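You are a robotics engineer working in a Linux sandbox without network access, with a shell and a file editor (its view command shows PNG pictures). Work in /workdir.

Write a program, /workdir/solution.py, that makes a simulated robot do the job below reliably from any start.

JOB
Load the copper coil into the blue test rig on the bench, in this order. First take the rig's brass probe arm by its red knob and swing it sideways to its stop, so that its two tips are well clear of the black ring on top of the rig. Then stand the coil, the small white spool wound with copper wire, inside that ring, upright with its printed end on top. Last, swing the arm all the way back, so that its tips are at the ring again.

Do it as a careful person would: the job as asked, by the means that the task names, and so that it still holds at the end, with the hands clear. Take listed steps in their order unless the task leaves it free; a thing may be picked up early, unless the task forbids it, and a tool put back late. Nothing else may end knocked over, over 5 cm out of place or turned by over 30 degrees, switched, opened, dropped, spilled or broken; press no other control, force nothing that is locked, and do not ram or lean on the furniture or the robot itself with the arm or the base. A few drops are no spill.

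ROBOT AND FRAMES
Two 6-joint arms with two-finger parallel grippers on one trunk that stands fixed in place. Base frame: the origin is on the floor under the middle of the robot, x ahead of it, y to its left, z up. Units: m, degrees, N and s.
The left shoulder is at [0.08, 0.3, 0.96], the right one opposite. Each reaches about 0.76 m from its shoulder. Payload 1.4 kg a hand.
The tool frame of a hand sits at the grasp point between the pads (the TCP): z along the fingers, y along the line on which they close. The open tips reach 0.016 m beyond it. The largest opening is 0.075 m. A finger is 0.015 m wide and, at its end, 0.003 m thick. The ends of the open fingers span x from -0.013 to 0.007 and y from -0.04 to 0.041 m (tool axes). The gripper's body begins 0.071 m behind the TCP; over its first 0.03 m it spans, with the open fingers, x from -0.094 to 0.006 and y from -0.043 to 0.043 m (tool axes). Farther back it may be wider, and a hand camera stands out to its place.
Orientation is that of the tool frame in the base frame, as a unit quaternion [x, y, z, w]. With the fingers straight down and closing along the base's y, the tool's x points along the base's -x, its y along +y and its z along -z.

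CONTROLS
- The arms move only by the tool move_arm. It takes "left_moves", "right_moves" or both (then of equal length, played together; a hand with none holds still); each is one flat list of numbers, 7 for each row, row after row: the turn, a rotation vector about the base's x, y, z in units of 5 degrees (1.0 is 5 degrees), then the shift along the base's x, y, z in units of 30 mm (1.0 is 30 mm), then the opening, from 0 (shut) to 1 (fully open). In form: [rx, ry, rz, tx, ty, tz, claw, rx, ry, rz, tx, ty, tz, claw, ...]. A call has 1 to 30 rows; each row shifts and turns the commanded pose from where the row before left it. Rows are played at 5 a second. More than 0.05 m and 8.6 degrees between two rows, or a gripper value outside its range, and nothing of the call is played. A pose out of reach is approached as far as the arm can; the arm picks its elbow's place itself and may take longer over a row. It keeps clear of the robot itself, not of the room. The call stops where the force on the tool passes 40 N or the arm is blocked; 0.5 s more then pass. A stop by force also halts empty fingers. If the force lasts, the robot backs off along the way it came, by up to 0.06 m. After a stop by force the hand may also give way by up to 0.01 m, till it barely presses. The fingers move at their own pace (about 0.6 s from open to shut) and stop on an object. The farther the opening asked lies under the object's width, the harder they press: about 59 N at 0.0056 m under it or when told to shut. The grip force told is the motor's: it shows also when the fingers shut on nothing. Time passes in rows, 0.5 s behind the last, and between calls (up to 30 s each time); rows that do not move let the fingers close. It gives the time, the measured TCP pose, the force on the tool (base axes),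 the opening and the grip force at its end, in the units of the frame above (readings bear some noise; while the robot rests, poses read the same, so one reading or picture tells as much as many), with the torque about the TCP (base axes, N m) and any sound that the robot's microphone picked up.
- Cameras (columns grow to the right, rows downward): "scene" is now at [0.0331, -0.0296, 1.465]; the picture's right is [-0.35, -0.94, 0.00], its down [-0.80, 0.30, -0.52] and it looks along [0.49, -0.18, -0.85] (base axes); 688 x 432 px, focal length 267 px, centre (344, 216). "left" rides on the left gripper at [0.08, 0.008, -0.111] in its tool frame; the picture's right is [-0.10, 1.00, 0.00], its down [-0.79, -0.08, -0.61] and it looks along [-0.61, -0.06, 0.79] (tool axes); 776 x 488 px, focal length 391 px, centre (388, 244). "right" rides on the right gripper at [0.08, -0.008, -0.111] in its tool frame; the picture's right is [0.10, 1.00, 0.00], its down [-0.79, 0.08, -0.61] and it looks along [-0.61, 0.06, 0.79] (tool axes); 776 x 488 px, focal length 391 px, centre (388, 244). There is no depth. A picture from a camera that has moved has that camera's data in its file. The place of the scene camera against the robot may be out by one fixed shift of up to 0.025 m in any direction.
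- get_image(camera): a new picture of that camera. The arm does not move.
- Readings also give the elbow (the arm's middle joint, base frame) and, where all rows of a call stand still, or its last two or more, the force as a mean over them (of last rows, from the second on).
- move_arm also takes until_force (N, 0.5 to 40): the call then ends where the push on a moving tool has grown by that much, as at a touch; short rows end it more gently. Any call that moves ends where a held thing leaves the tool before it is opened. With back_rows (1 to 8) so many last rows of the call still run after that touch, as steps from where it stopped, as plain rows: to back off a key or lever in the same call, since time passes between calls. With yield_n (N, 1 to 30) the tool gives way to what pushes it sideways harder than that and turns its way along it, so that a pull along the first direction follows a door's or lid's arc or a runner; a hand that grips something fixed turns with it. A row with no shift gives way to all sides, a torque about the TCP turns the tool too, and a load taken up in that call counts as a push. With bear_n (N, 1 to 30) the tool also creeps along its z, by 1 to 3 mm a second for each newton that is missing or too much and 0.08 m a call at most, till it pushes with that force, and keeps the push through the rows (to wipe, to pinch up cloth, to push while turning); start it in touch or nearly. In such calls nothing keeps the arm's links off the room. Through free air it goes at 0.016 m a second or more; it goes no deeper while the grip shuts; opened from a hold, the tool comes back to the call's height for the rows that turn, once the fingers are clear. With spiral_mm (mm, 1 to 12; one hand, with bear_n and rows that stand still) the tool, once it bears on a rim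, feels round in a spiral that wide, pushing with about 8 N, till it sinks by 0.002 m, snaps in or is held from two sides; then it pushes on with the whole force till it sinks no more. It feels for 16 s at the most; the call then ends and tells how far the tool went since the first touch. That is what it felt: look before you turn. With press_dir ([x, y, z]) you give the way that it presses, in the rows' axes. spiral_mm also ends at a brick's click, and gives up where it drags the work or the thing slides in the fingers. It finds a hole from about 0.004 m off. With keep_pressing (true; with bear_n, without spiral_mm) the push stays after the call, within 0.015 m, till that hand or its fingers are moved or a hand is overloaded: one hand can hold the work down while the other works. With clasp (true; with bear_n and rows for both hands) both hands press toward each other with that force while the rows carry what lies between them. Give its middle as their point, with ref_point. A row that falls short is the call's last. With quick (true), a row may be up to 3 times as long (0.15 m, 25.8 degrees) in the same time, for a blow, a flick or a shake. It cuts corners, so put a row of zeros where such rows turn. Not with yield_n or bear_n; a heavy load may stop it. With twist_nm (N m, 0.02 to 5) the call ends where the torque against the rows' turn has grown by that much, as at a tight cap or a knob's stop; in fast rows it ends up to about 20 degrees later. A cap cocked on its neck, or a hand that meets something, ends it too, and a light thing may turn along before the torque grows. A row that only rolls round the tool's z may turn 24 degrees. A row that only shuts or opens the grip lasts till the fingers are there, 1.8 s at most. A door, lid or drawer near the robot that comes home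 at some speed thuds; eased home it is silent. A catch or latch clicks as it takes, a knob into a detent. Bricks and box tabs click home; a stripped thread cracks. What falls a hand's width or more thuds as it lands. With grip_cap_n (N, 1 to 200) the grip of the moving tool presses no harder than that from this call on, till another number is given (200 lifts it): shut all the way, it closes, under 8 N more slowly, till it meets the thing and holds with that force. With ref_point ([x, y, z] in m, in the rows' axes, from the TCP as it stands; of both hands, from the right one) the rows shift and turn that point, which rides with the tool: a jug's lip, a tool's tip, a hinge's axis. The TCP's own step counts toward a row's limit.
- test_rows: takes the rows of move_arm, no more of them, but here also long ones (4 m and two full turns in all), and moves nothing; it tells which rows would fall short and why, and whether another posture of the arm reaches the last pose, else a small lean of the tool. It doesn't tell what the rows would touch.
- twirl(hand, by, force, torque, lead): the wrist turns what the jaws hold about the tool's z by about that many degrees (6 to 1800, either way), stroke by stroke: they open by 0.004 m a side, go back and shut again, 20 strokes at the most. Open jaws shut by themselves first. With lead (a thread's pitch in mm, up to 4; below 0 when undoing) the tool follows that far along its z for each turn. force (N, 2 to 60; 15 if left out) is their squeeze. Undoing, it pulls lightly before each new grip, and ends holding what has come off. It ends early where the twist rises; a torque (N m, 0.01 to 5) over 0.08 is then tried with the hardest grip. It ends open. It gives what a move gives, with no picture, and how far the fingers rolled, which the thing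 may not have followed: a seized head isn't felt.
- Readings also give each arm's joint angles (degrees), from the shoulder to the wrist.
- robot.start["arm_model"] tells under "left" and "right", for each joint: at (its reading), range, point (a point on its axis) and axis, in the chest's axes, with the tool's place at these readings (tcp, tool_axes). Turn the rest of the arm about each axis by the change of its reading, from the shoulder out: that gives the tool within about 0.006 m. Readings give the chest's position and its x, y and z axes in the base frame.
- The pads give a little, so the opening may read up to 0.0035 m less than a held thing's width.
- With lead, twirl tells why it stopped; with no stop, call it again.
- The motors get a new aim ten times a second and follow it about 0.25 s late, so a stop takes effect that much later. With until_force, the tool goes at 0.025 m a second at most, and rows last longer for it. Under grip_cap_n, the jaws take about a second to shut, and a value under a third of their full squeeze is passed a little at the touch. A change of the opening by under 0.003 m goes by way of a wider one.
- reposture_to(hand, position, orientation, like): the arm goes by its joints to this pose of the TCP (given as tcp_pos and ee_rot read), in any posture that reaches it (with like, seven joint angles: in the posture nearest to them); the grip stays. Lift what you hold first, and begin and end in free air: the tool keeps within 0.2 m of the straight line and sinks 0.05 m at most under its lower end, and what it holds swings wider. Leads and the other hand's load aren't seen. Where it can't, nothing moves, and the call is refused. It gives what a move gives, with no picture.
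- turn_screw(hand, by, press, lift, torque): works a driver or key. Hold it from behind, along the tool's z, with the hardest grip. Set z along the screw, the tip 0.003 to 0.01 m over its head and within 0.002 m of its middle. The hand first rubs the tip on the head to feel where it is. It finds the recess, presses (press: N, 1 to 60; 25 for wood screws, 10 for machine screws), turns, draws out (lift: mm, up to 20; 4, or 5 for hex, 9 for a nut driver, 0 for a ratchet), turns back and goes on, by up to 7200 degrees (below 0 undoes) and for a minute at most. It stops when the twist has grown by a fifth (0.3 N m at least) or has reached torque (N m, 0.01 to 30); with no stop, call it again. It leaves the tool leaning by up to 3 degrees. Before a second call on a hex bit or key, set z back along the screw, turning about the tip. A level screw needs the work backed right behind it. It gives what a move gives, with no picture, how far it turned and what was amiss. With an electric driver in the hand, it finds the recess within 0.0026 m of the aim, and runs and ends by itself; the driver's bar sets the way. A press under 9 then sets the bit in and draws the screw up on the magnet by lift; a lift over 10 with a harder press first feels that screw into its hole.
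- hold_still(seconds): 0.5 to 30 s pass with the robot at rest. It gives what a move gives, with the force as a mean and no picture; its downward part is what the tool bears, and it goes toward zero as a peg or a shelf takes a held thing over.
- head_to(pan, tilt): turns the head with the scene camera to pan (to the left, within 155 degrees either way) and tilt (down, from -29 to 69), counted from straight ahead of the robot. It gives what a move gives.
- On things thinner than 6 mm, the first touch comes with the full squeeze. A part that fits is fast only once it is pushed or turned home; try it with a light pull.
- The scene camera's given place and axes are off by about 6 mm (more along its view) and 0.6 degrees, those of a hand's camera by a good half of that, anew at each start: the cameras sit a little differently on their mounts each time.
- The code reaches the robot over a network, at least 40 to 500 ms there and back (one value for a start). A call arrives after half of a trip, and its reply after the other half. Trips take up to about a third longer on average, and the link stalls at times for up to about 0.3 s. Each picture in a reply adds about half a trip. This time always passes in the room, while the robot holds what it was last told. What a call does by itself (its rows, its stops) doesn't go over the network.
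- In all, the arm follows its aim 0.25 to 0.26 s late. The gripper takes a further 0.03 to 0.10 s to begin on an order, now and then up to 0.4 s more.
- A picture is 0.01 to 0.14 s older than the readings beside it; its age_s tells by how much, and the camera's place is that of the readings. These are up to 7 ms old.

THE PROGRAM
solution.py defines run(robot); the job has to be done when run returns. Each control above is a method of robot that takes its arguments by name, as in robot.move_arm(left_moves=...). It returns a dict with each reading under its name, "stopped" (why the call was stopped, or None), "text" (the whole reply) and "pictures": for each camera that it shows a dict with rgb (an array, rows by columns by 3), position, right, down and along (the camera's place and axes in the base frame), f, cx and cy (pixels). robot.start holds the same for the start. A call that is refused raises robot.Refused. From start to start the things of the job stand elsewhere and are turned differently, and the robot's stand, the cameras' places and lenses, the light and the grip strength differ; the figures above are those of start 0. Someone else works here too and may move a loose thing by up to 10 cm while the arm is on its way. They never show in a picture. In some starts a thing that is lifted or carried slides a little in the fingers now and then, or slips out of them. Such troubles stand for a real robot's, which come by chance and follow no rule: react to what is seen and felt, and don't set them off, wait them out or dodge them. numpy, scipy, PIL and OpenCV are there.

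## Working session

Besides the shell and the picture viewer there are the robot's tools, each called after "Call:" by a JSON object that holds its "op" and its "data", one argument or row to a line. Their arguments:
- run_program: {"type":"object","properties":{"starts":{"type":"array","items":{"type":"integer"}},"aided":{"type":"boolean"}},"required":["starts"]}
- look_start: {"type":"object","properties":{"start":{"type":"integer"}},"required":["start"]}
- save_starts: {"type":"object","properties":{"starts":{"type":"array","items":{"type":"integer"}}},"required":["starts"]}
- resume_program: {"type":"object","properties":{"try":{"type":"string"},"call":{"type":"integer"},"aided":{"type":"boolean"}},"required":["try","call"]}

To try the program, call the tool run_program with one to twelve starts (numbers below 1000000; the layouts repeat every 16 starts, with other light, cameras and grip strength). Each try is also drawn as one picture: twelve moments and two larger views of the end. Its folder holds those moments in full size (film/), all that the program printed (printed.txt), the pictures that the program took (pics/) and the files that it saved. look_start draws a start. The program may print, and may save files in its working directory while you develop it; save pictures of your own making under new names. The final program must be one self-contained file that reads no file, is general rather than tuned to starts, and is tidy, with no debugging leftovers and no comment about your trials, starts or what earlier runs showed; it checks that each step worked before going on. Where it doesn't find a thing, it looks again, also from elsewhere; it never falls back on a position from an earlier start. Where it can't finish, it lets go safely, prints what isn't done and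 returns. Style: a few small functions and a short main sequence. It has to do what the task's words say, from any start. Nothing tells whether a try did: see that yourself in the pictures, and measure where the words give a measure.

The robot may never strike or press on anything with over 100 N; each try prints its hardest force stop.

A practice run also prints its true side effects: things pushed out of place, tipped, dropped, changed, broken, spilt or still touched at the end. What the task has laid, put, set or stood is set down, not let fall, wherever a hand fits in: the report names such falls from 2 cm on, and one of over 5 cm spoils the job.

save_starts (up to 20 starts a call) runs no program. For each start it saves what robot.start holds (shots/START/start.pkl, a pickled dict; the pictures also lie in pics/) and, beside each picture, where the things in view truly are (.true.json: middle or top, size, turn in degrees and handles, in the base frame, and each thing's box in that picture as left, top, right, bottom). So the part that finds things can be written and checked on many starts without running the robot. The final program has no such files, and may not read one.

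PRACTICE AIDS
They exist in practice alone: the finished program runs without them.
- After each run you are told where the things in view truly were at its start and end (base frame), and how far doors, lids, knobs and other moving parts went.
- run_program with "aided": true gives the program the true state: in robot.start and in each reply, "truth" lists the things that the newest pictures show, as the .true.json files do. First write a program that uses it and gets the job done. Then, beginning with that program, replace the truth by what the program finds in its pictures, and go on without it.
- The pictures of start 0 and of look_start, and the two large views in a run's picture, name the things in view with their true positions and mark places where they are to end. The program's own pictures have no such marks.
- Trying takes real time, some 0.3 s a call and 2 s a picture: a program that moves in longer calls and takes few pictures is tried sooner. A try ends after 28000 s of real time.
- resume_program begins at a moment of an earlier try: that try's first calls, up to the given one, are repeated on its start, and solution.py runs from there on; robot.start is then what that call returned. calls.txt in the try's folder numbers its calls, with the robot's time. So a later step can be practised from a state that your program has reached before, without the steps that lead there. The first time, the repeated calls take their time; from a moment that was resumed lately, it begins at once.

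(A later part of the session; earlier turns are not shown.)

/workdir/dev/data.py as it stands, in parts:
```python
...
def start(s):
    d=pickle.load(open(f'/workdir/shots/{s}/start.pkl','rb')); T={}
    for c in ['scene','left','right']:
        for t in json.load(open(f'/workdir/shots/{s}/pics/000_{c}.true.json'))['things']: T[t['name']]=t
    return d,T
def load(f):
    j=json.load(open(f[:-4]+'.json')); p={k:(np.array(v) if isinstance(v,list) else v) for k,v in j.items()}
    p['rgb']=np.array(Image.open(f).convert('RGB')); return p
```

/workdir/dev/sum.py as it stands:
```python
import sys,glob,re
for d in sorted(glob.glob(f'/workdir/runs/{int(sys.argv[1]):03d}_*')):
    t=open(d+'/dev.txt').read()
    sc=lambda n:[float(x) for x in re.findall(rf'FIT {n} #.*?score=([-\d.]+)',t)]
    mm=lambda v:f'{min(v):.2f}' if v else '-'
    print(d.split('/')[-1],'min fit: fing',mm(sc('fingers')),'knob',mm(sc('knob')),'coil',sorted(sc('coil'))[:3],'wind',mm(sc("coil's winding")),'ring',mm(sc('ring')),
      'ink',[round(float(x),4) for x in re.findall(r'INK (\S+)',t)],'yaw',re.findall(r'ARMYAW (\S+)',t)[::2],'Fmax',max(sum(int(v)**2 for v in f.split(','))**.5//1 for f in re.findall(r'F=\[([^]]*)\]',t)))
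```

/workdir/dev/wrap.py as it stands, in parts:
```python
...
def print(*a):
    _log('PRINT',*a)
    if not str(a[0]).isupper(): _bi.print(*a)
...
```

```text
truly, at the start (base frame, m): driver test rig contact arm middle [0.527, -0.2, 0.969], turned to 60.0 degrees (shut 0.0, open 60.0); inductor coil middle [0.38, -0.014, 0.874], turned 105.0 degrees; driver test rig cradle top [0.55, -0.05, 0.935], turned -90.0 degrees; capacitor middle [0.33, 0.305, 0.872], turned -90.0 degrees; coil winder crank middle [0.34, -0.565, 0.956], turned to 0.0 degrees (shut 0.0, open 360.0); capacitor middle [0.33, 0.21, 0.874], turned -90.0 degrees; power resistor middle [0.33, 0.4, 0.867], turned -90.0 degrees; coil winder reset button middle [0.371, -0.485, 0.89], slid to -0.0 (shut 0.0, open 0.004); coil winder chuck middle [0.435, -0.54, 0.995], turned to 0.0 degrees (shut 0.0, open 360.0); component meter range dial middle [0.51, 0.33, 0.9], turned to 0.0 degrees (shut 0.0, open 120.0); component meter power switch middle [0.508, 0.272, 0.895], turned to -25.0 degrees (shut -25.0, open 25.0); woofer middle [0.39, -0.31, 0.895], turned -90.0 degrees; sleeved lead middle [0.33, 0.559, 0.865], turned -90.0 degrees; sleeved lead middle [0.37, 0.559, 0.865], turned -90.0 degrees; driver test rig power switch middle [0.418, -0.16, 0.888], turned to -25.0 degrees (shut -25.0, open 25.0); coil winder supply spool middle [0.6, -0.54, 0.943], turned to 0.0 degrees (shut 0.0, open 360.0)
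truly, at the end (base frame, m): driver test rig contact arm middle [0.527, -0.2, 0.969], turned to 60.0 degrees (shut 0.0, open 60.0); inductor coil middle [0.554, -0.05, 0.949], turned 141.0 degrees; driver test rig cradle top [0.55, -0.05, 0.935], turned -90.0 degrees; woofer middle [0.39, -0.31, 0.895], turned -90.0 degrees; capacitor middle [0.33, 0.305, 0.872], turned -90.0 degrees; power resistor middle [0.33, 0.4, 0.867], turned -90.0 degrees; coil winder chuck middle [0.435, -0.54, 0.995], turned to 0.0 degrees (shut 0.0, open 360.0); coil winder crank middle [0.34, -0.565, 0.956], turned to 0.0 degrees (shut 0.0, open 360.0); capacitor middle [0.33, 0.21, 0.874], turned -90.0 degrees; coil winder reset button middle [0.371, -0.485, 0.89], slid to -0.0 (shut 0.0, open 0.004); component meter range dial middle [0.51, 0.33, 0.9], turned to 0.0 degrees (shut 0.0, open 120.0); component meter power switch middle [0.508, 0.272, 0.895], turned to -25.0 degrees (shut -25.0, open 25.0); sleeved lead middle [0.33, 0.559, 0.865], turned -90.0 degrees; sleeved lead middle [0.37, 0.559, 0.865], turned -90.0 degrees; driver test rig power switch middle [0.418, -0.16, 0.888], turned to -25.0 degrees (shut -25.0, open 25.0); driver test rig sweep button middle [0.421, -0.12, 0.893], slid to -0.0 (shut 0.0, open 0.004)
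truly, parts that move: driver test rig contact arm turns from 0 (shut) to 60 (open) degrees: 60 at the start, -0 to 60 on the way, 60 at the end; coil winder crank turns from 0 (shut) to 360 (open) degrees: 0 at the start, 0 to 0 on the way, 0 at the end; coil winder reset button slides from 0 (shut) to 4 (open) mm: -0 at the start, -0 to -0 on the way, -0 at the end; coil winder chuck turns from 0 (shut) to 360 (open) degrees: 0 at the start, 0 to 0 on the way, 0 at the end; component meter range dial turns from 0 (shut) to 120 (open) degrees: 0 at the start, 0 to 0 on the way, 0 at the end; component meter power switch turns from -25 (shut) to 25 (open) degrees: -25 at the start, -25 to -25 on the way, -25 at the end; driver test rig power switch turns from -25 (shut) to 25 (open) degrees: -25 at the start, -25 to -25 on the way, -25 at the end; coil winder supply spool turns from 0 (shut) to 360 (open) degrees: 0 at the start, 0 to 0 on the way, 0 at the end

start 103: the program ran to its end; ended at 122 s after 84 calls; force stops 0; side effects: none; picture: runs/011_start103/film.png
truly, at the start (base frame, m): driver test rig contact arm middle [0.577, -0.05, 0.969], turned to 60.0 degrees (shut 0.0, open 60.0); inductor coil middle [0.373, 0.102, 0.874], turned -132.0 degrees; driver test rig cradle top [0.6, 0.1, 0.935], turned -90.0 degrees; capacitor middle [0.38, 0.36, 0.874], turned -90.0 degrees; coil winder crank middle [0.39, -0.415, 0.956], turned to 0.0 degrees (shut 0.0, open 360.0); capacitor middle [0.38, 0.455, 0.872], turned -90.0 degrees; woofer middle [0.44, -0.16, 0.895], turned -90.0 degrees; coil winder chuck middle [0.485, -0.39, 0.995], turned to 0.0 degrees (shut 0.0, open 360.0); power resistor middle [0.38, 0.55, 0.867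], turned -90.0 degrees; driver test rig sweep button middle [0.471, 0.03, 0.893], slid to -0.0 (shut 0.0, open 0.004); hand tool drawer middle [0.504, 0.08, 0.73], slid to 0.0 (shut 0.0, open 0.38); driver test rig power switch middle [0.468, -0.01, 0.888], turned to -25.0 degrees (shut -25.0, open 25.0); coil winder supply spool middle [0.65, -0.39, 0.943], turned to 0.0 degrees (shut 0.0, open 360.0); crossover drawer middle [0.504, -0.56, 0.73], slid to 0.0 (shut 0.0, open 0.38); woofer middle [0.64, -0.16, 0.895], turned -90.0 degrees; empty bobbin middle [0.66, -0.53, 0.874], turned 0.0 degrees
truly, at the end (base frame, m): driver test rig contact arm middle [0.577, -0.05, 0.969], turned to 60.0 degrees (shut 0.0, open 60.0); inductor coil middle [0.603, 0.1, 0.949], turned -154.0 degrees; driver test rig cradle top [0.6, 0.1, 0.935], turned -90.0 degrees; coil winder crank middle [0.39, -0.415, 0.956], turned to 0.0 degrees (shut 0.0, open 360.0); coil winder chuck middle [0.485, -0.39, 0.995], turned to 0.0 degrees (shut 0.0, open 360.0); coil winder reset button middle [0.421, -0.335, 0.89], slid to -0.0 (shut 0.0, open 0.004); capacitor middle [0.38, 0.36, 0.874], turned -90.0 degrees; capacitor middle [0.38, 0.455, 0.872], turned -90.0 degrees; woofer middle [0.44, -0.16, 0.895], turned -90.0 degrees; power resistor middle [0.38, 0.55, 0.867], turned -90.0 degrees; component meter power switch middle [0.558, 0.422, 0.895], turned to -25.0 degrees (shut -25.0, open 25.0); component meter range dial middle [0.56, 0.48, 0.9], turned to 0.0 degrees (shut 0.0, open 120.0); coil winder supply spool middle [0.65, -0.39, 0.943], turned to 0.0 degrees (shut 0.0, open 360.0); empty bobbin middle [0.58, -0.53, 0.874], turned 0.0 degrees; driver test rig sweep button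 middle [0.471, 0.03, 0.893], slid to -0.0 (shut 0.0, open 0.004); woofer middle [0.64, -0.16, 0.895], turned -90.0 degrees
truly, parts that move: driver test rig contact arm turns from 0 (shut) to 60 (open) degrees: 60 at the start, -0 to 60 on the way, 60 at the end; coil winder crank turns from 0 (shut) to 360 (open) degrees: 0 at the start, 0 to 0 on the way, 0 at the end; coil winder chuck turns from 0 (shut) to 360 (open) degrees: 0 at the start, 0 to 0 on the way, 0 at the end; driver test rig sweep button slides from 0 (shut) to 4 (open) mm: -0 at the start, -0 to -0 on the way, -0 at the end; hand tool drawer slides from 0 (shut) to 380 (open) mm: 0 at the start, 0 to 0 on the way, 0 at the end; driver test rig power switch turns from -25 (shut) to 25 (open) degrees: -25 at the start, -25 to -25 on the way, -25 at the end; coil winder supply spool turns from 0 (shut) to 360 (open) degrees: 0 at the start, 0 to 0 on the way, 0 at the end; crossover drawer slides from 0 (shut) to 380 (open) mm: 0 at the start, 0 to 0 on the way, 0 at the end
Trying again: the coil has moved.

start 104: the program ran to its end; ended at 104 s after 76 calls; force stops 0; side effects: none; picture: runs/011_start104/film.png
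truly, at the start (base frame, m): driver test rig contact arm middle [0.577, -0.15, 0.969], turned to 60.0 degrees (shut 0.0, open 60.0); inductor coil middle [0.426, 0.159, 0.874], turned 36.0 degrees; driver test rig cradle top [0.6, 0.0, 0.935], turned -90.0 degrees; capacitor middle [0.38, 0.26, 0.874], turned -90.0 degrees; capacitor middle [0.38, 0.355, 0.872], turned -90.0 degrees; power resistor middle [0.38, 0.45, 0.867], turned -90.0 degrees; coil winder crank middle [0.39, -0.515, 0.956], turned to 0.0 degrees (shut 0.0, open 360.0); woofer middle [0.44, -0.26, 0.895], turned -90.0 degrees; coil winder chuck middle [0.485, -0.49, 0.995], turned to 0.0 degrees (shut 0.0, open 360.0); component meter power switch middle [0.558, 0.322, 0.895], turned to -25.0 degrees (shut -25.0, open 25.0); sleeved lead middle [0.38, 0.609, 0.865], turned -90.0 degrees; driver test rig power switch middle [0.468, -0.11, 0.888], turned to -25.0 degrees (shut -25.0, open 25.0); driver test rig sweep button middle [0.471, -0.07, 0.893], slid to -0.0 (shut 0.0, open 0.004); woofer middle [0.64, -0.26, 0.895], turned -90.0 degrees; coil winder supply spool middle [0.65, -0.49, 0.943], turned to 0.0 degrees (shut 0.0, open 360.0); crossover drawer middle [0.504, -0.66, 0.73], slid to 0.0 (shut 0.0, open 0.38)
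truly, at the end (base frame, m): driver test rig contact arm middle [0.577, -0.15, 0.969], turned to 60.0 degrees (shut 0.0, open 60.0); inductor coil middle [0.6, -0.001, 0.949], turned 27.0 degrees; driver test rig cradle top [0.6, 0.0, 0.935], turned -90.0 degrees; coil winder crank middle [0.39, -0.515, 0.956], turned to 0.0 degrees (shut 0.0, open 360.0); coil winder chuck middle [0.485, -0.49, 0.995], turned to 0.0 degrees (shut 0.0, open 360.0); capacitor middle [0.38, 0.355, 0.872], turned -90.0 degrees; coil winder reset button middle [0.421, -0.435, 0.89], slid to -0.0 (shut 0.0, open 0.004); woofer middle [0.44, -0.26, 0.895], turned -90.0 degrees; capacitor middle [0.38, 0.26, 0.874], turned -90.0 degrees; power resistor middle [0.38, 0.45, 0.867], turned -90.0 degrees; component meter range dial middle [0.56, 0.38, 0.9], turned to 0.0 degrees (shut 0.0, open 120.0); component meter power switch middle [0.558, 0.322, 0.895], turned to -25.0 degrees (shut -25.0, open 25.0); sleeved lead middle [0.38, 0.609, 0.865], turned -90.0 degrees; driver test rig power switch middle [0.468, -0.11, 0.888], turned to -25.0 degrees (shut -25.0, open 25.0); sleeved lead middle [0.42, 0.609, 0.865], turned -90.0 degrees; coil winder supply spool middle [0.65, -0.49, 0.943], turned to 0.0 degrees (shut 0.0, open 360.0)
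truly, parts that move: driver test rig contact arm turns from 0 (shut) to 60 (open) degrees: 60 at the start, -0 to 60 on the way, 60 at the end; coil winder crank turns from 0 (shut) to 360 (open) degrees: 0 at the start, 0 to 0 on the way, 0 at the end; coil winder chuck turns from 0 (shut) to 360 (open) degrees: 0 at the start, 0 to 0 on the way, 0 at the end; component meter power switch turns from -25 (shut) to 25 (open) degrees: -25 at the start, -25 to -25 on the way, -25 at the end; driver test rig power switch turns from -25 (shut) to 25 (open) degrees: -25 at the start, -25 to -25 on the way, -25 at the end; driver test rig sweep button slides from 0 (shut) to 4 (open) mm: -0 at the start, -0 to -0 on the way, -0 at the end; coil winder supply spool turns from 0 (shut) to 360 (open) degrees: 0 at the start, 0 to 0 on the way, 0 at the end; crossover drawer slides from 0 (shut) to 380 (open) mm: 0 at the start, 0 to 0 on the way, 0 at the end

start 105: the program ran to its end; ended at 109 s after 74 calls; force stops 0; side effects: none; picture: runs/011_start105/film.png
truly, at the start (base frame, m): driver test rig contact arm middle [0.577, -0.2, 0.969], turned to 60.0 degrees (shut 0.0, open 60.0); inductor coil middle [0.36, -0.136, 0.874], turned -141.0 degrees; driver test rig cradle top [0.6, -0.05, 0.935], turned -90.0 degrees; capacitor middle [0.38, 0.305, 0.872], turned -90.0 degrees; capacitor middle [0.38, 0.21, 0.874], turned -90.0 degrees; coil winder crank middle [0.39, -0.565, 0.956], turned to 0.0 degrees (shut 0.0, open 360.0); power resistor middle [0.38, 0.4, 0.867], turned -90.0 degrees; coil winder reset button middle [0.421, -0.485, 0.89], slid to -0.0 (shut 0.0, open 0.004); coil winder chuck middle [0.485, -0.54, 0.995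], turned to 0.0 degrees (shut 0.0, open 360.0); woofer middle [0.44, -0.31, 0.895], turned -90.0 degrees; component meter range dial middle [0.56, 0.33, 0.9], turned to 0.0 degrees (shut 0.0, open 120.0); component meter power switch middle [0.558, 0.272, 0.895], turned to -25.0 degrees (shut -25.0, open 25.0); sleeved lead middle [0.38, 0.559, 0.865], turned -90.0 degrees; sleeved lead middle [0.42, 0.559, 0.865], turned -90.0 degrees; driver test rig power switch middle [0.468, -0.16, 0.888], turned to -25.0 degrees (shut -25.0, open 25.0); coil winder supply spool middle [0.65, -0.54, 0.943], turned to 0.0 degrees (shut 0.0, open 360.0)
truly, at the end (base frame, m): driver test rig contact arm middle [0.577, -0.2, 0.969], turned to 60.0 degrees (shut 0.0, open 60.0); inductor coil middle [0.597, -0.052, 0.949], turned -179.0 degrees; driver test rig cradle top [0.6, -0.05, 0.935], turned -90.0 degrees; woofer middle [0.44, -0.31, 0.895], turned -90.0 degrees; capacitor middle [0.38, 0.305, 0.872], turned -90.0 degrees; power resistor middle [0.38, 0.4, 0.867], turned -90.0 degrees; coil winder chuck middle [0.485, -0.54, 0.995], turned to 0.0 degrees (shut 0.0, open 360.0); coil winder crank middle [0.39, -0.565, 0.956], turned to 0.0 degrees (shut 0.0, open 360.0); coil winder reset button middle [0.421, -0.485, 0.89], slid to -0.0 (shut 0.0, open 0.004); capacitor middle [0.38, 0.21, 0.874], turned -90.0 degrees; component meter range dial middle [0.56, 0.33, 0.9], turned to 0.0 degrees (shut 0.0, open 120.0); sleeved lead middle [0.38, 0.559, 0.865], turned -90.0 degrees; component meter power switch middle [0.558, 0.272, 0.895], turned to -25.0 degrees (shut -25.0, open 25.0); sleeved lead middle [0.42, 0.559, 0.865], turned -90.0 degrees; driver test rig power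 switch middle [0.468, -0.16, 0.888], turned to -25.0 degrees (shut -25.0, open 25.0); driver test rig sweep button middle [0.471, -0.12, 0.893], slid to -0.0 (shut 0.0, open 0.004)
truly, parts that move: driver test rig contact arm turns from 0 (shut) to 60 (open) degrees: 60 at the start, -0 to 60 on the way, 60 at the end; coil winder crank turns from 0 (shut) to 360 (open) degrees: 0 at the start, 0 to 0 on the way, 0 at the end; coil winder reset button slides from 0 (shut) to 4 (open) mm: -0 at the start, -0 to -0 on the way, -0 at the end; coil winder chuck turns from 0 (shut) to 360 (open) degrees: 0 at the start, 0 to 0 on the way, 0 at the end; component meter range dial turns from 0 (shut) to 120 (open) degrees: 0 at the start, 0 to 0 on the way, 0 at the end; component meter power switch turns from -25 (shut) to 25 (open) degrees: -25 at the start, -25 to -25 on the way, -25 at the end; driver test rig power switch turns from -25 (shut) to 25 (open) degrees: -25 at the start, -25 to -25 on the way, -25 at the end; coil winder supply spool turns from 0 (shut) to 360 (open) degrees: 0 at the start, 0 to 0 on the way, 0 at the end

start 106: the program ran to its end; ended at 144 s after 97 calls; force stops 0; side effects: test coil tipped; picture: runs/011_start106/film.png
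truly, at the start (base frame, m): driver test rig contact arm middle [0.577, -0.05, 0.969], turned to 60.0 degrees (shut 0.0, open 60.0); inductor coil middle [0.37, 0.14, 0.874], turned 165.0 degrees; driver test rig cradle top [0.6, 0.1, 0.935], turned -90.0 degrees; capacitor middle [0.38, 0.36, 0.874], turned -90.0 degrees; coil winder crank middle [0.39, -0.415, 0.956], turned to 0.0 degrees (shut 0.0, open 360.0); capacitor middle [0.38, 0.455, 0.872], turned -90.0 degrees; woofer middle [0.44, -0.16, 0.895], turned -90.0 degrees; power resistor middle [0.38, 0.55, 0.867], turned -90.0 degrees; driver test rig sweep button middle [0.471, 0.03, 0.893], slid to -0.0 (shut 0.0, open 0.004); driver test rig power switch middle [0.468, -0.01, 0.888], turned to -25.0 degrees (shut -25.0, open 25.0); hand tool drawer middle [0.504, 0.08, 0.73], slid to 0.0 (shut 0.0, open 0.38); coil winder supply spool middle [0.65, -0.39, 0.943], turned to 0.0 degrees (shut 0.0, open 360.0); crossover drawer middle [0.504, -0.56, 0.73], slid to 0.0 (shut 0.0, open 0.38); woofer middle [0.64, -0.16, 0.895], turned -90.0 degrees
truly, at the end (base frame, m): driver test rig contact arm middle [0.577, -0.05, 0.969], turned to 60.0 degrees (shut 0.0, open 60.0); inductor coil middle [0.6, 0.099, 0.949], turned -34.0 degrees; driver test rig cradle top [0.6, 0.1, 0.935], turned -90.0 degrees; coil winder crank middle [0.39, -0.415, 0.956], turned to 0.0 degrees (shut 0.0, open 360.0); coil winder chuck middle [0.485, -0.39, 0.995], turned to 0.0 degrees (shut 0.0, open 360.0); capacitor middle [0.38, 0.36, 0.874], turned -90.0 degrees; coil winder reset button middle [0.421, -0.335, 0.89], slid to -0.0 (shut 0.0, open 0.004); capacitor middle [0.38, 0.455, 0.872], turned -90.0 degrees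; power resistor middle [0.38, 0.55, 0.867], turned -90.0 degrees; woofer middle [0.44, -0.16, 0.895], turned -90.0 degrees; component meter power switch middle [0.558, 0.422, 0.895], turned to -25.0 degrees (shut -25.0, open 25.0); component meter range dial middle [0.56, 0.48, 0.9], turned to 0.0 degrees (shut 0.0, open 120.0); coil winder supply spool middle [0.65, -0.39, 0.943], turned to 0.0 degrees (shut 0.0, open 360.0); empty bobbin middle [0.58, -0.53, 0.874], turned 0.0 degrees; driver test rig sweep button middle [0.471, 0.03, 0.893], slid to -0.0 (shut 0.0, open 0.004); woofer middle [0.64, -0.16, 0.895], turned -90.0 degrees
truly, parts that move: driver test rig contact arm turns from 0 (shut) to 60 (open) degrees: 60 at the start, -0 to 60 on the way, 60 at the end; coil winder crank turns from 0 (shut) to 360 (open) degrees: 0 at the start, 0 to 0 on the way, 0 at the end; driver test rig sweep button slides from 0 (shut) to 4 (open) mm: -0 at the start, -0 to -0 on the way, -0 at the end; driver test rig power switch turns from -25 (shut) to 25 (open) degrees: -25 at the start, -25 to -25 on the way, -25 at the end; hand tool drawer slides from 0 (shut) to 380 (open) mm: 0 at the start, 0 to 0 on the way, 0 at the end; coil winder supply spool turns from 0 (shut) to 360 (open) degrees: 0 at the start, 0 to 0 on the way, 0 at the end; crossover drawer slides from 0 (shut) to 380 (open) mm: 0 at the start, 0 to 0 on the way, 0 at the end; component meter power switch turns from -25 (shut) to 25 (open) degrees: -25 at the start, -25 to -25 on the way, -25 at the end
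Trying again: the left hand was stopped: stopped in row 6 (left hand): the held thing left the tool; the commanded pose is now the measured one.

start 107: the program ran to its end; ended at 144 s after 84 calls; force stops 0; side effects: none; picture: runs/011_start107/film.png
truly, at the start (base frame, m): driver test rig contact arm middle [0.527, -0.15, 0.969], turned to 60.0 degrees (shut 0.0, open 60.0); inductor coil middle [0.341, -0.109, 0.874], turned 8.0 degrees; driver test rig cradle top [0.55, 0.0, 0.935], turned -90.0 degrees; coil winder crank middle [0.34, -0.515, 0.956], turned to 0.0 degrees (shut 0.0, open 360.0); capacitor middle [0.33, 0.26, 0.874], turned -90.0 degrees; capacitor middle [0.33, 0.355, 0.872], turned -90.0 degrees; coil winder reset button middle [0.371, -0.435, 0.89], slid to -0.0 (shut 0.0, open 0.004); coil winder chuck middle [0.435, -0.49, 0.995], turned to 0.0 degrees (shut 0.0, open 360.0); power resistor middle [0.33, 0.45, 0.867], turned -90.0 degrees; component meter power switch middle [0.508, 0.322, 0.895], turned to -25.0 degrees (shut -25.0, open 25.0); component meter range dial middle [0.51, 0.38, 0.9], turned to 0.0 degrees (shut 0.0, open 120.0); woofer middle [0.39, -0.26, 0.895], turned -90.0 degrees; sleeved lead middle [0.33, 0.609, 0.865], turned -90.0 degrees; sleeved lead middle [0.37, 0.609, 0.865], turned -90.0 degrees; coil winder supply spool middle [0.6, -0.49, 0.943], turned to 0.0 degrees (shut 0.0, open 360.0); driver test rig sweep button middle [0.421, -0.07, 0.893], slid to -0.0 (shut 0.0, open 0.004)
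truly, at the end (base frame, m): driver test rig contact arm middle [0.526, -0.15, 0.969], turned to 59.3 degrees (shut 0.0, open 60.0); inductor coil middle [0.547, -0.001, 0.949], turned 18.0 degrees; driver test rig cradle top [0.55, 0.0, 0.935], turned -90.0 degrees; coil winder chuck middle [0.435, -0.49, 0.995], turned to 0.0 degrees (shut 0.0, open 360.0); coil winder crank middle [0.34, -0.515, 0.956], turned to 0.0 degrees (shut 0.0, open 360.0); capacitor middle [0.33, 0.355, 0.872], turned -90.0 degrees; woofer middle [0.39, -0.26, 0.895], turned -90.0 degrees; coil winder reset button middle [0.371, -0.435, 0.89], slid to -0.0 (shut 0.0, open 0.004); capacitor middle [0.33, 0.26, 0.874], turned -90.0 degrees; power resistor middle [0.33, 0.45, 0.867], turned -90.0 degrees; component meter range dial middle [0.51, 0.38, 0.9], turned to 0.0 degrees (shut 0.0, open 120.0); component meter power switch middle [0.508, 0.322, 0.895], turned to -25.0 degrees (shut -25.0, open 25.0); sleeved lead middle [0.33, 0.609, 0.865], turned -90.0 degrees; coil winder supply spool middle [0.6, -0.49, 0.943], turned to 0.0 degrees (shut 0.0, open 360.0); sleeved lead middle [0.37, 0.609, 0.865], turned -90.0 degrees; driver test rig power switch middle [0.418, -0.11, 0.888], turned to -25.0 degrees (shut -25.0, open 25.0)
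truly, parts that move: driver test rig contact arm turns from 0 (shut) to 60 (open) degrees: 60 at the start, -0 to 60 on the way, 59.3 at the end; coil winder crank turns from 0 (shut) to 360 (open) degrees: 0 at the start, 0 to 0 on the way, 0 at the end; coil winder reset button slides from 0 (shut) to 4 (open) mm: -0 at the start, -0 to -0 on the way, -0 at the end; coil winder chuck turns from 0 (shut) to 360 (open) degrees: 0 at the start, 0 to 0 on the way, 0 at the end; component meter power switch turns from -25 (shut) to 25 (open) degrees: -25 at the start, -25 to -25 on the way, -25 at the end; component meter range dial turns from 0 (shut) to 120 (open) degrees: 0 at the start, 0 to 0 on the way, 0 at the end; coil winder supply spool turns from 0 (shut) to 360 (open) degrees: 0 at the start, 0 to 0 on the way, 0 at the end; driver test rig sweep button slides from 0 (shut) to 4 (open) mm: -0 at the start, -0 to -0 on the way, -0 at the end

start 108: the program ran to its end; ended at 109 s after 87 calls; force stops 0; side effects: none; picture: runs/011_start108/film.png
truly, at the start (base frame, m): driver test rig contact arm middle [0.527, -0.1, 0.969], turned to 60.0 degrees (shut 0.0, open 60.0); inductor coil middle [0.373, 0.217, 0.874], turned -65.0 degrees; driver test rig cradle top [0.55, 0.05, 0.935], turned -90.0 degrees; coil winder crank middle [0.34, -0.465, 0.956], turned to 0.0 degrees (shut 0.0, open 360.0); capacitor middle [0.33, 0.31, 0.874], turned -90.0 degrees; capacitor middle [0.33, 0.405, 0.872], turned -90.0 degrees; coil winder chuck middle [0.435, -0.44, 0.995], turned to 0.0 degrees (shut 0.0, open 360.0); coil winder reset button middle [0.371, -0.385, 0.89], slid to -0.0 (shut 0.0, open 0.004); component meter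 power switch middle [0.508, 0.372, 0.895], turned to -25.0 degrees (shut -25.0, open 25.0); power resistor middle [0.33, 0.5, 0.867], turned -90.0 degrees; component meter range dial middle [0.51, 0.43, 0.9], turned to 0.0 degrees (shut 0.0, open 120.0); woofer middle [0.39, -0.21, 0.895], turned -90.0 degrees; empty bobbin middle [0.53, -0.58, 0.874], turned 0.0 degrees; driver test rig sweep button middle [0.421, -0.02, 0.893], slid to -0.0 (shut 0.0, open 0.004); coil winder supply spool middle [0.6, -0.44, 0.943], turned to 0.0 degrees (shut 0.0, open 360.0); sleeved lead middle [0.33, 0.659, 0.865], turned -90.0 degrees
truly, at the end (base frame, m): driver test rig contact arm middle [0.527, -0.1, 0.969], turned to 60.0 degrees (shut 0.0, open 60.0); inductor coil middle [0.55, 0.047, 0.949], turned -51.0 degrees; driver test rig cradle top [0.55, 0.05, 0.935], turned -90.0 degrees; coil winder chuck middle [0.435, -0.44, 0.995], turned to 0.0 degrees (shut 0.0, open 360.0); coil winder crank middle [0.34, -0.465, 0.956], turned to 0.0 degrees (shut 0.0, open 360.0); coil winder reset button middle [0.371, -0.385, 0.89], slid to -0.0 (shut 0.0, open 0.004); capacitor middle [0.33, 0.31, 0.874], turned -90.0 degrees; capacitor middle [0.33, 0.405, 0.872], turned -90.0 degrees; woofer middle [0.39, -0.21, 0.895], turned -90.0 degrees; component meter power switch middle [0.508, 0.372, 0.895], turned to -25.0 degrees (shut -25.0, open 25.0); power resistor middle [0.33, 0.5, 0.867], turned -90.0 degrees; component meter range dial middle [0.51, 0.43, 0.9], turned to 0.0 degrees (shut 0.0, open 120.0); coil winder supply spool middle [0.6, -0.44, 0.943], turned to 0.0 degrees (shut 0.0, open 360.0); woofer middle [0.59, -0.21, 0.895], turned -90.0 degrees; driver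 test rig power switch middle [0.418, -0.06, 0.888], turned to -25.0 degrees (shut -25.0, open 25.0); sleeved lead middle [0.33, 0.659, 0.865], turned -90.0 degrees
truly, parts that move: driver test rig contact arm turns from 0 (shut) to 60 (open) degrees: 60 at the start, -0 to 60 on the way, 60 at the end; coil winder crank turns from 0 (shut) to 360 (open) degrees: 0 at the start, 0 to 0 on the way, 0 at the end; coil winder chuck turns from 0 (shut) to 360 (open) degrees: 0 at the start, 0 to 0 on the way, 0 at the end; coil winder reset button slides from 0 (shut) to 4 (open) mm: -0 at the start, -0 to -0 on the way, -0 at the end; component meter power switch turns from -25 (shut) to 25 (open) degrees: -25 at the start, -25 to -25 on the way, -25 at the end; component meter range dial turns from 0 (shut) to 120 (open) degrees: 0 at the start, 0 to 0 on the way, 0 at the end; driver test rig sweep button slides from 0 (shut) to 4 (open) mm: -0 at the start, -0 to -0 on the way, -0 at the end; coil winder supply spool turns from 0 (shut) to 360 (open) degrees: 0 at the start, 0 to 0 on the way, 0 at the end

start 110: the program ran to its end; ended at 126 s after 74 calls; force stops 0; side effects: none; picture: runs/011_start110/film.png
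truly, at the start (base frame, m): driver test rig contact arm middle [0.527, -0.2, 0.969], turned to 60.0 degrees (shut 0.0, open 60.0); inductor coil middle [0.355, -0.11, 0.874], turned 129.0 degrees; driver test rig cradle top [0.55, -0.05, 0.935], turned -90.0 degrees; capacitor middle [0.33, 0.305, 0.872], turned -90.0 degrees; coil winder crank middle [0.34, -0.565, 0.956], turned to 0.0 degrees (shut 0.0, open 360.0); capacitor middle [0.33, 0.21, 0.874], turned -90.0 degrees; power resistor middle [0.33, 0.4, 0.867], turned -90.0 degrees; coil winder reset button middle [0.371, -0.485, 0.89], slid to -0.0 (shut 0.0, open 0.004); coil winder chuck middle [0.435, -0.54, 0.995], turned to 0.0 degrees (shut 0.0, open 360.0); component meter range dial middle [0.51, 0.33, 0.9], turned to 0.0 degrees (shut 0.0, open 120.0); component meter power switch middle [0.508, 0.272, 0.895], turned to -25.0 degrees (shut -25.0, open 25.0); woofer middle [0.39, -0.31, 0.895], turned -90.0 degrees; sleeved lead middle [0.33, 0.559, 0.865], turned -90.0 degrees; sleeved lead middle [0.37, 0.559, 0.865], turned -90.0 degrees; coil winder supply spool middle [0.6, -0.54, 0.943], turned to 0.0 degrees (shut 0.0, open 360.0); driver test rig power switch middle [0.418, -0.16, 0.888], turned to -25.0 degrees (shut -25.0, open 25.0)
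truly, at the end (base frame, m): driver test rig contact arm middle [0.527, -0.2, 0.969], turned to 60.0 degrees (shut 0.0, open 60.0); inductor coil middle [0.551, -0.049, 0.949], turned 176.0 degrees; driver test rig cradle top [0.55, -0.05, 0.935], turned -90.0 degrees; woofer middle [0.39, -0.31, 0.895], turned -90.0 degrees; capacitor middle [0.33, 0.305, 0.872], turned -90.0 degrees; coil winder chuck middle [0.435, -0.54, 0.995], turned to 0.0 degrees (shut 0.0, open 360.0); power resistor middle [0.33, 0.4, 0.867], turned -90.0 degrees; coil winder crank middle [0.34, -0.565, 0.956], turned to 0.0 degrees (shut 0.0, open 360.0); coil winder reset button middle [0.371, -0.485, 0.89], slid to -0.0 (shut 0.0, open 0.004); capacitor middle [0.33, 0.21, 0.874], turned -90.0 degrees; component meter range dial middle [0.51, 0.33, 0.9], turned to 0.0 degrees (shut 0.0, open 120.0); component meter power switch middle [0.508, 0.272, 0.895], turned to -25.0 degrees (shut -25.0, open 25.0); sleeved lead middle [0.33, 0.559, 0.865], turned -90.0 degrees; sleeved lead middle [0.37, 0.559, 0.865], turned -90.0 degrees; driver test rig power switch middle [0.418, -0.16, 0.888], turned to -25.0 degrees (shut -25.0, open 25.0); woofer middle [0.59, -0.31, 0.895], turned -90.0 degrees
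truly, parts that move: driver test rig contact arm turns from 0 (shut) to 60 (open) degrees: 60 at the start, -0 to 60 on the way, 60 at the end; coil winder crank turns from 0 (shut) to 360 (open) degrees: 0 at the start, 0 to 0 on the way, 0 at the end; coil winder reset button slides from 0 (shut) to 4 (open) mm: -0 at the start, -0 to -0 on the way, -0 at the end; coil winder chuck turns from 0 (shut) to 360 (open) degrees: 0 at the start, 0 to 0 on the way, 0 at the end; component meter range dial turns from 0 (shut) to 120 (open) degrees: 0 at the start, 0 to 0 on the way, 0 at the end; component meter power switch turns from -25 (shut) to 25 (open) degrees: -25 at the start, -25 to -25 on the way, -25 at the end; coil winder supply spool turns from 0 (shut) to 360 (open) degrees: 0 at the start, 0 to 0 on the way, 0 at the end; driver test rig power switch turns from -25 (shut) to 25 (open) degrees: -25 at the start, -25 to -25 on the way, -25 at the end

start 111: the program ran to its end; ended at 134 s after 75 calls; force stops 0; side effects: none; picture: runs/011_start111/film.png
truly, at the start (base frame, m): driver test rig contact arm middle [0.577, -0.15, 0.969], turned to 60.0 degrees (shut 0.0, open 60.0); inductor coil middle [0.365, -0.024, 0.874], turned 133.0 degrees; driver test rig cradle top [0.6, 0.0, 0.935], turned -90.0 degrees; capacitor middle [0.38, 0.26, 0.874], turned -90.0 degrees; capacitor middle [0.38, 0.355, 0.872], turned -90.0 degrees; power resistor middle [0.38, 0.45, 0.867], turned -90.0 degrees; coil winder crank middle [0.39, -0.515, 0.956], turned to 0.0 degrees (shut 0.0, open 360.0); woofer middle [0.44, -0.26, 0.895], turned -90.0 degrees; component meter power switch middle [0.558, 0.322, 0.895], turned to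 -25.0 degrees (shut -25.0, open 25.0); component meter range dial middle [0.56, 0.38, 0.9], turned to 0.0 degrees (shut 0.0, open 120.0); driver test rig power switch middle [0.468, -0.11, 0.888], turned to -25.0 degrees (shut -25.0, open 25.0); sleeved lead middle [0.38, 0.609, 0.865], turned -90.0 degrees; sleeved lead middle [0.42, 0.609, 0.865], turned -90.0 degrees; driver test rig sweep button middle [0.471, -0.07, 0.893], slid to -0.0 (shut 0.0, open 0.004); woofer middle [0.64, -0.26, 0.895], turned -90.0 degrees; coil winder supply spool middle [0.65, -0.49, 0.943], turned to 0.0 degrees (shut 0.0, open 360.0)
truly, at the end (base frame, m): driver test rig contact arm middle [0.577, -0.15, 0.969], turned to 60.0 degrees (shut 0.0, open 60.0); inductor coil middle [0.6, 0.0, 0.949], turned 137.0 degrees; driver test rig cradle top [0.6, 0.0, 0.935], turned -90.0 degrees; coil winder crank middle [0.39, -0.515, 0.956], turned to 0.0 degrees (shut 0.0, open 360.0); coil winder chuck middle [0.485, -0.49, 0.995], turned to 0.0 degrees (shut 0.0, open 360.0); coil winder reset button middle [0.421, -0.435, 0.89], slid to -0.0 (shut 0.0, open 0.004); woofer middle [0.44, -0.26, 0.895], turned -90.0 degrees; capacitor middle [0.38, 0.355, 0.872], turned -90.0 degrees; power resistor middle [0.38, 0.45, 0.867], turned -90.0 degrees; capacitor middle [0.38, 0.26, 0.874], turned -90.0 degrees; component meter range dial middle [0.56, 0.38, 0.9], turned to 0.0 degrees (shut 0.0, open 120.0); component meter power switch middle [0.558, 0.322, 0.895], turned to -25.0 degrees (shut -25.0, open 25.0); driver test rig power switch middle [0.468, -0.11, 0.888], turned to -25.0 degrees (shut -25.0, open 25.0); sleeved lead middle [0.38, 0.609, 0.865], turned -90.0 degrees; sleeved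 lead middle [0.42, 0.609, 0.865], turned -90.0 degrees; coil winder supply spool middle [0.65, -0.49, 0.943], turned to 0.0 degrees (shut 0.0, open 360.0)
truly, parts that move: driver test rig contact arm turns from 0 (shut) to 60 (open) degrees: 60 at the start, -0 to 60 on the way, 60 at the end; coil winder crank turns from 0 (shut) to 360 (open) degrees: 0 at the start, 0 to 0 on the way, 0 at the end; component meter power switch turns from -25 (shut) to 25 (open) degrees: -25 at the start, -25 to -25 on the way, -25 at the end; component meter range dial turns from 0 (shut) to 120 (open) degrees: 0 at the start, 0 to 0 on the way, 0 at the end; driver test rig power switch turns from -25 (shut) to 25 (open) degrees: -25 at the start, -25 to -25 on the way, -25 at the end; driver test rig sweep button slides from 0 (shut) to 4 (open) mm: -0 at the start, -0 to -0 on the way, -0 at the end; coil winder supply spool turns from 0 (shut) to 360 (open) degrees: 0 at the start, 0 to 0 on the way, 0 at the end; crossover drawer slides from 0 (shut) to 380 (open) mm: 0 at the start, 0 to 0 on the way, 0 at the end
```

```bash
cd /workdir; python3 dev/sum.py 11 | cut -c1-150; cut -c1-150 runs/011_start106/dev.txt | grep -B5 -A14 'left the tool;' | grep -v 'PRINT Try\|COST' | head -22; grep -n 'FIT coil' runs/011_start106/dev.txt | cut -c1-40; python3 dev/ov.py pics/o1.png 11.106:6,8,9,10,11,12,13,14
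```

```text
011_start100 min fit: fing 0.49 knob 0.69 coil [0.51, 0.55, 0.57] wind 0.84 ring 0.48 ink [0.0054] yaw ['59.8', '-0.1', '59.8'] Fmax 18.0
011_start101 min fit: fing 0.49 knob 0.60 coil [0.24, 0.45, 0.47] wind 0.84 ring 0.46 ink [0.0094, 0.0089] yaw ['60.6', '-0.0', '60.6'] Fmax 11.0
011_start102 min fit: fing 0.51 knob 0.71 coil [0.49, 0.54, 0.61] wind 0.78 ring 0.46 ink [0.0147] yaw ['59.9', '-0.7', '59.9'] Fmax 13.0
011_start103 min fit: fing 0.48 knob 0.66 coil [0.43, 0.49, 0.5] wind 0.88 ring 0.51 ink [0.0174, 0.0169] yaw ['59.8', '-0.3', '59.8'] Fmax 16.0
011_start104 min fit: fing 0.44 knob 0.67 coil [0.5, 0.55, 0.55] wind 0.81 ring 0.45 ink [0.0172] yaw ['60.1', '-0.2', '60.1'] Fmax 16.0
011_start105 min fit: fing 0.49 knob 0.71 coil [0.51, 0.51, 0.51] wind 0.82 ring 0.49 ink [0.0108] yaw ['60.4', '-0.8', '60.6'] Fmax 11.0
011_start106 min fit: fing 0.48 knob 0.66 coil [0.42, 0.46, 0.47] wind 0.83 ring 0.45 ink [0.0071, 0.0] yaw ['59.6', '0.1', '59.7'] Fmax 13.0
011_start107 min fit: fing 0.44 knob 0.64 coil [0.45, 0.51, 0.52] wind 0.80 ring 0.50 ink [0.0057] yaw ['60.3', '-0.1', '59.4'] Fmax 14.0
011_start108 min fit: fing 0.46 knob 0.67 coil [0.38, 0.42, 0.47] wind 0.82 ring 0.39 ink [0.0097] yaw ['60.0', '-0.6', '60.2'] Fmax 12.0
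011_start110 min fit: fing 0.50 knob 0.70 coil [0.46, 0.5, 0.52] wind 0.77 ring 0.43 ink [0.0047] yaw ['60.5', '-0.0', '60.6'] Fmax 11.0
011_start111 min fit: fing 0.48 knob 0.68 coil [0.46, 0.5, 0.53] wind 0.85 ring 0.47 ink [0.0103] yaw ['61.1', '-0.9', '61.1'] Fmax 15.0
011_start13 min fit: fing 0.48 knob 0.72 coil [0.41, 0.49, 0.5] wind 0.74 ring 0.45 ink [0.0067] yaw ['59.3', '-0.4', '59.6'] Fmax 14.0
43 t=60.7 l n=2 p=[372, 133, 887] yaw=6 lean=45 F=[-1, 1, 2] w=0.0543 | [370, 139, 874] t0 y165.0 a-0
44 t=63.5 l n=6 p=[356, 135, 987] yaw=6 lean=44 F=[-1, 1, -2] w=0.0183 | [421, 67, 874] t180 y-74.0 a-0 stopped in row 6 (left hand): the held thing l
45 t=65.0 l n=2 p=[356, 135, 987] yaw=6 lean=44 F=[0, 1, -1] w=0.0675 | [421, 67, 874] t180 y-74.0 a-0
46 t=66.0 l n=2 p=[346, 134, 1025] yaw=6 lean=44 F=[0, 2, -3] w=0.0675 | [421, 67, 874] t180 y-74.0 a-0
47 t=68.5 l n=9 p=[331, 360, 1124] yaw=0 lean=51 F=[1, 0, 0] w=0.075 | [421, 67, 874] t180 y-74.0 a-0
   PEAK ring at=[602, 106, 940] score=0.79 second=0.14 | [421, 67, 874] t180 y-74.0 a-0
   PEAK coil at=[420, 72, 888] score=0.93 second=0.08 | [421, 67, 874] t180 y-74.0 a-0
50 t=73.2 l n=11 p=[389, 72, 1027] yaw=-0 lean=30 F=[-4, 5, -4] w=0.075 | [421, 67, 874] t180 y-74.0 a-0
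51 t=74.3 l n=2 p=[391, 72, 989] yaw=0 lean=26 F=[2, -2, 3] w=0.075 | [421, 67, 874] t180 y-74.0 a-0
   FIT coil #10 at=[429, 61, 879] d=[9, -11, 5] tilt=[-1, -1] score=0.47 | [421, 67, 874] t180 y-74.0 a-0
PRINT INK 2.6534889878066404e-05 260.79801811236484
53 t=79.8 l n=18 p=[427, 63, 936] yaw=-60 lean=45 F=[-1, 0, 2] w=0.075 | [421, 67, 874] t180 y-74.0 a-0
   FIT coil #11 at=[425, 59, 880] d=[-4, -2, 1] tilt=[0, -2] score=0.46 | [421, 67, 874] t180 y-74.0 a-0
55 t=82.0 l n=2 p=[424, 62, 924] yaw=-60 lean=45 F=[0, 0, 2] w=0.075 | [421, 67, 874] t180 y-74.0 a-0
   FIT coil #12 at=[423, 58, 880] d=[-2, -2, 0] tilt=[0, -2] score=0.50 | [421, 67, 874] t180 y-74.0 a-0
57 t=84.2 l n=2 p=[422, 61, 909] yaw=-60 lean=45 F=[1, -1, 2] w=0.075 | [421, 67, 874] t180 y-74.0 a-0
   FIT coil's winding #13 at=[424, 57, 880] d=[1, -1, 0] tilt=[-5, -3] score=0.83 | [421, 67, 874] t180 y-74.0 a-0
59 t=85.9 l n=2 p=[422, 60, 886] yaw=-60 lean=45 F=[-1, 1, 2] w=0.075 | [421, 67, 874] t180 y-74.0 a-0
40:   FIT coil #6 at=[378, 135, 880] d=[
44:   FIT coil #7 at=[374, 132, 881] d=[
46:   FIT coil #8 at=[374, 132, 882] d=[
49:   FIT coil's winding #9 at=[375, 133
61:   FIT coil #10 at=[429, 61, 879] d=[
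65:   FIT coil #11 at=[425, 59, 880] d=[
67:   FIT coil #12 at=[423, 58, 880] d=[
69:   FIT coil's winding #13 at=[424, 57
76:   FIT coil's winding #14 at=[550, 12
80:   FIT coil's winding #16 at=[606, 95
85:   FIT coil's winding #18 at=[604, 93
```

View /workdir/pics/o1.png

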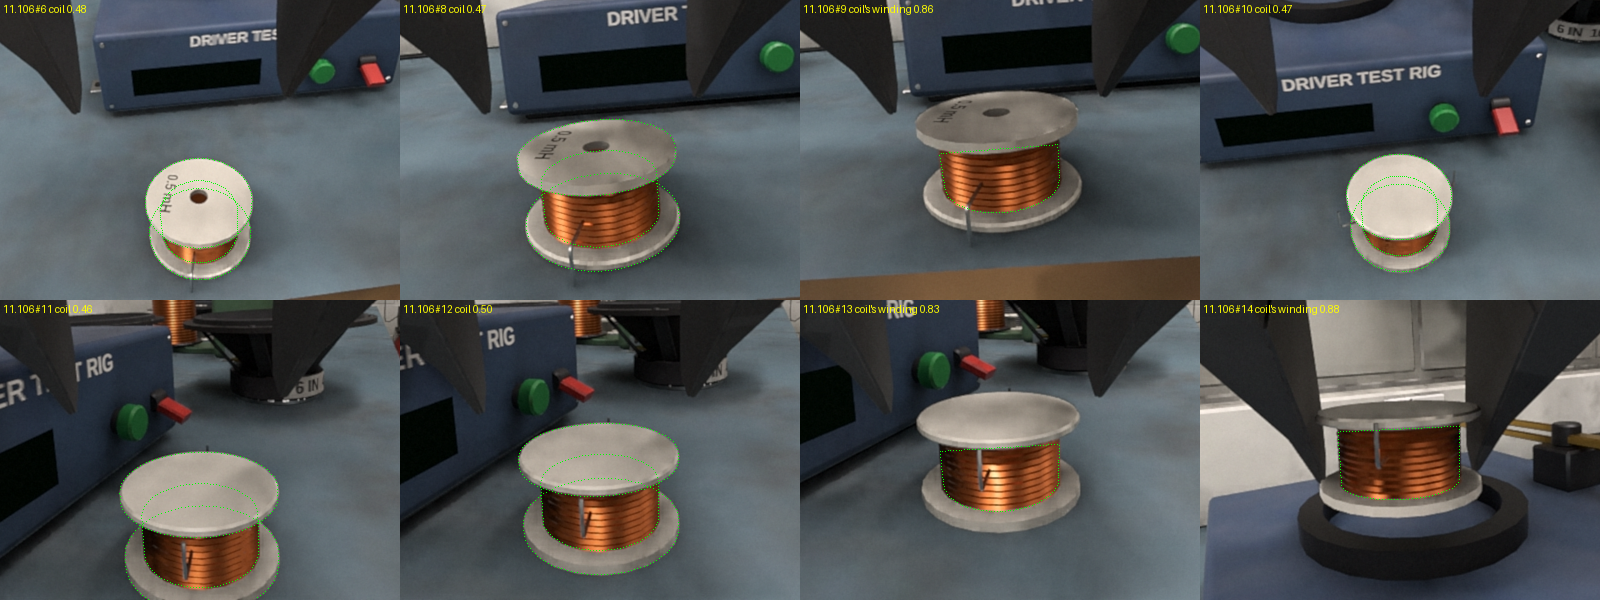

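```bash
cd /workdir; cat dev/kin.py; python3 - <<'EOF'
import pickle
d=pickle.load(open('/workdir/shots/0/start.pkl','rb'))
for k,v in d['arm_model']['left'].items(): print(k,v)
EOF
```

```text
import numpy as np, pickle
from scipy.spatial.transform import Rotation as Rot
from scipy.optimize import least_squares
d=pickle.load(open('/workdir/shots/0/start.pkl','rb'))
M=d['arm_model']
def fk(hand,q,pts=False):
    m=M[hand]; R=np.eye(3); t=np.zeros(3); P=[]
    for a,p,ax,qq in zip(m['at'],m['point'],m['axis'],q):
        p=np.array(p); ax=np.array(ax,float)
        P.append(R@p+t+[0,0,.96])
        if not ax.any(): continue
        Rj=Rot.from_rotvec(ax/np.linalg.norm(ax)*np.radians(qq-a)).as_matrix()
        t=t+R@(p-Rj@p); R=R@Rj
    out=(R@np.array(m['tcp'])+t+[0,0,.96], R@np.array(m['tool_axes']).T)
    return out+(P,) if pts else out
def ori(yaw,lean):
    return (Rot.from_euler('z',yaw,degrees=True)*Rot.from_euler('y',180-lean,degrees=True)).as_matrix()
def ik(hand,p,R,q0=None):
    m=M[hand]; rg=np.array(m['range']); idx=[0,1,3,4,5,6]
    def f(x):
        q=np.zeros(7); q[idx]=x
        pp,RR=fk(hand,q)
        return np.r_[pp-p,0.2*Rot.from_matrix(RR@R.T).as_rotvec()]
    best=None
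    for x0 in ([0,30,60,40,90,0],[20,40,50,30,90,80],[20,40,50,30,90,-80]):
        r=least_squares(f,x0,bounds=(rg[idx,0],rg[idx,1]),x_scale=50)
        if best is None or r.cost<best.cost: best=r
        if r.cost<1e-8: break
    return best.x,np.linalg.norm(best.fun)
if __name__=='__main__':
    for hand,p in (('left',[.6,0,.965]),('left',[.6,-.05,.965]),('left',[.55,-.05,.965])):
        print(hand,p)
        for lean in (-60,-45,-30,30,40,45,50,55):
            s=''
            for yaw in range(-180,180,15):
                q,e=ik(hand,np.array(p),ori(yaw,lean))
                if e<1e-3: s+=f' {yaw}:{q[2]:.0f}'
            print('  lean',lean,s)
at [0.24, 4.82, 0.0, 87.43, 87.76, 90.47, -0.34]
range [[-148.0, 173.0], [-88.0, 118.0], [0.0, 0.0], [2.0, 175.0], [-88.0, 88.0], [2.0, 178.0], [-118.0, 118.0]]
point [[0.06, 0.3, -0.0409], [0.08, 0.2999, 0.0], [0.08, 0.2999, 0.0], [0.1022, 0.2998, 0.2631], [0.3493, 0.2987, 0.3134], [0.3888, 0.2986, 0.2394], [0.3493, 0.2991, 0.2041]]
axis [[0.0, 0.0, -1.0], [0.0042, 1.0, 0.0], [0.0, 0.0, 0.0], [0.0042, 1.0, 0.0], [0.0042, 1.0, 0.0], [1.0, -0.0042, -0.0002], [0.0001, -0.0081, 1.0]]
slides [False, False, False, False, False, False, False]
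tcp [0.3053, 0.3006, 0.0731]
tool_axes [[-1.0, 0.0102, 0.0002], [0.0102, 0.9999, 0.0081], [-0.0001, 0.0081, -1.0]]
```

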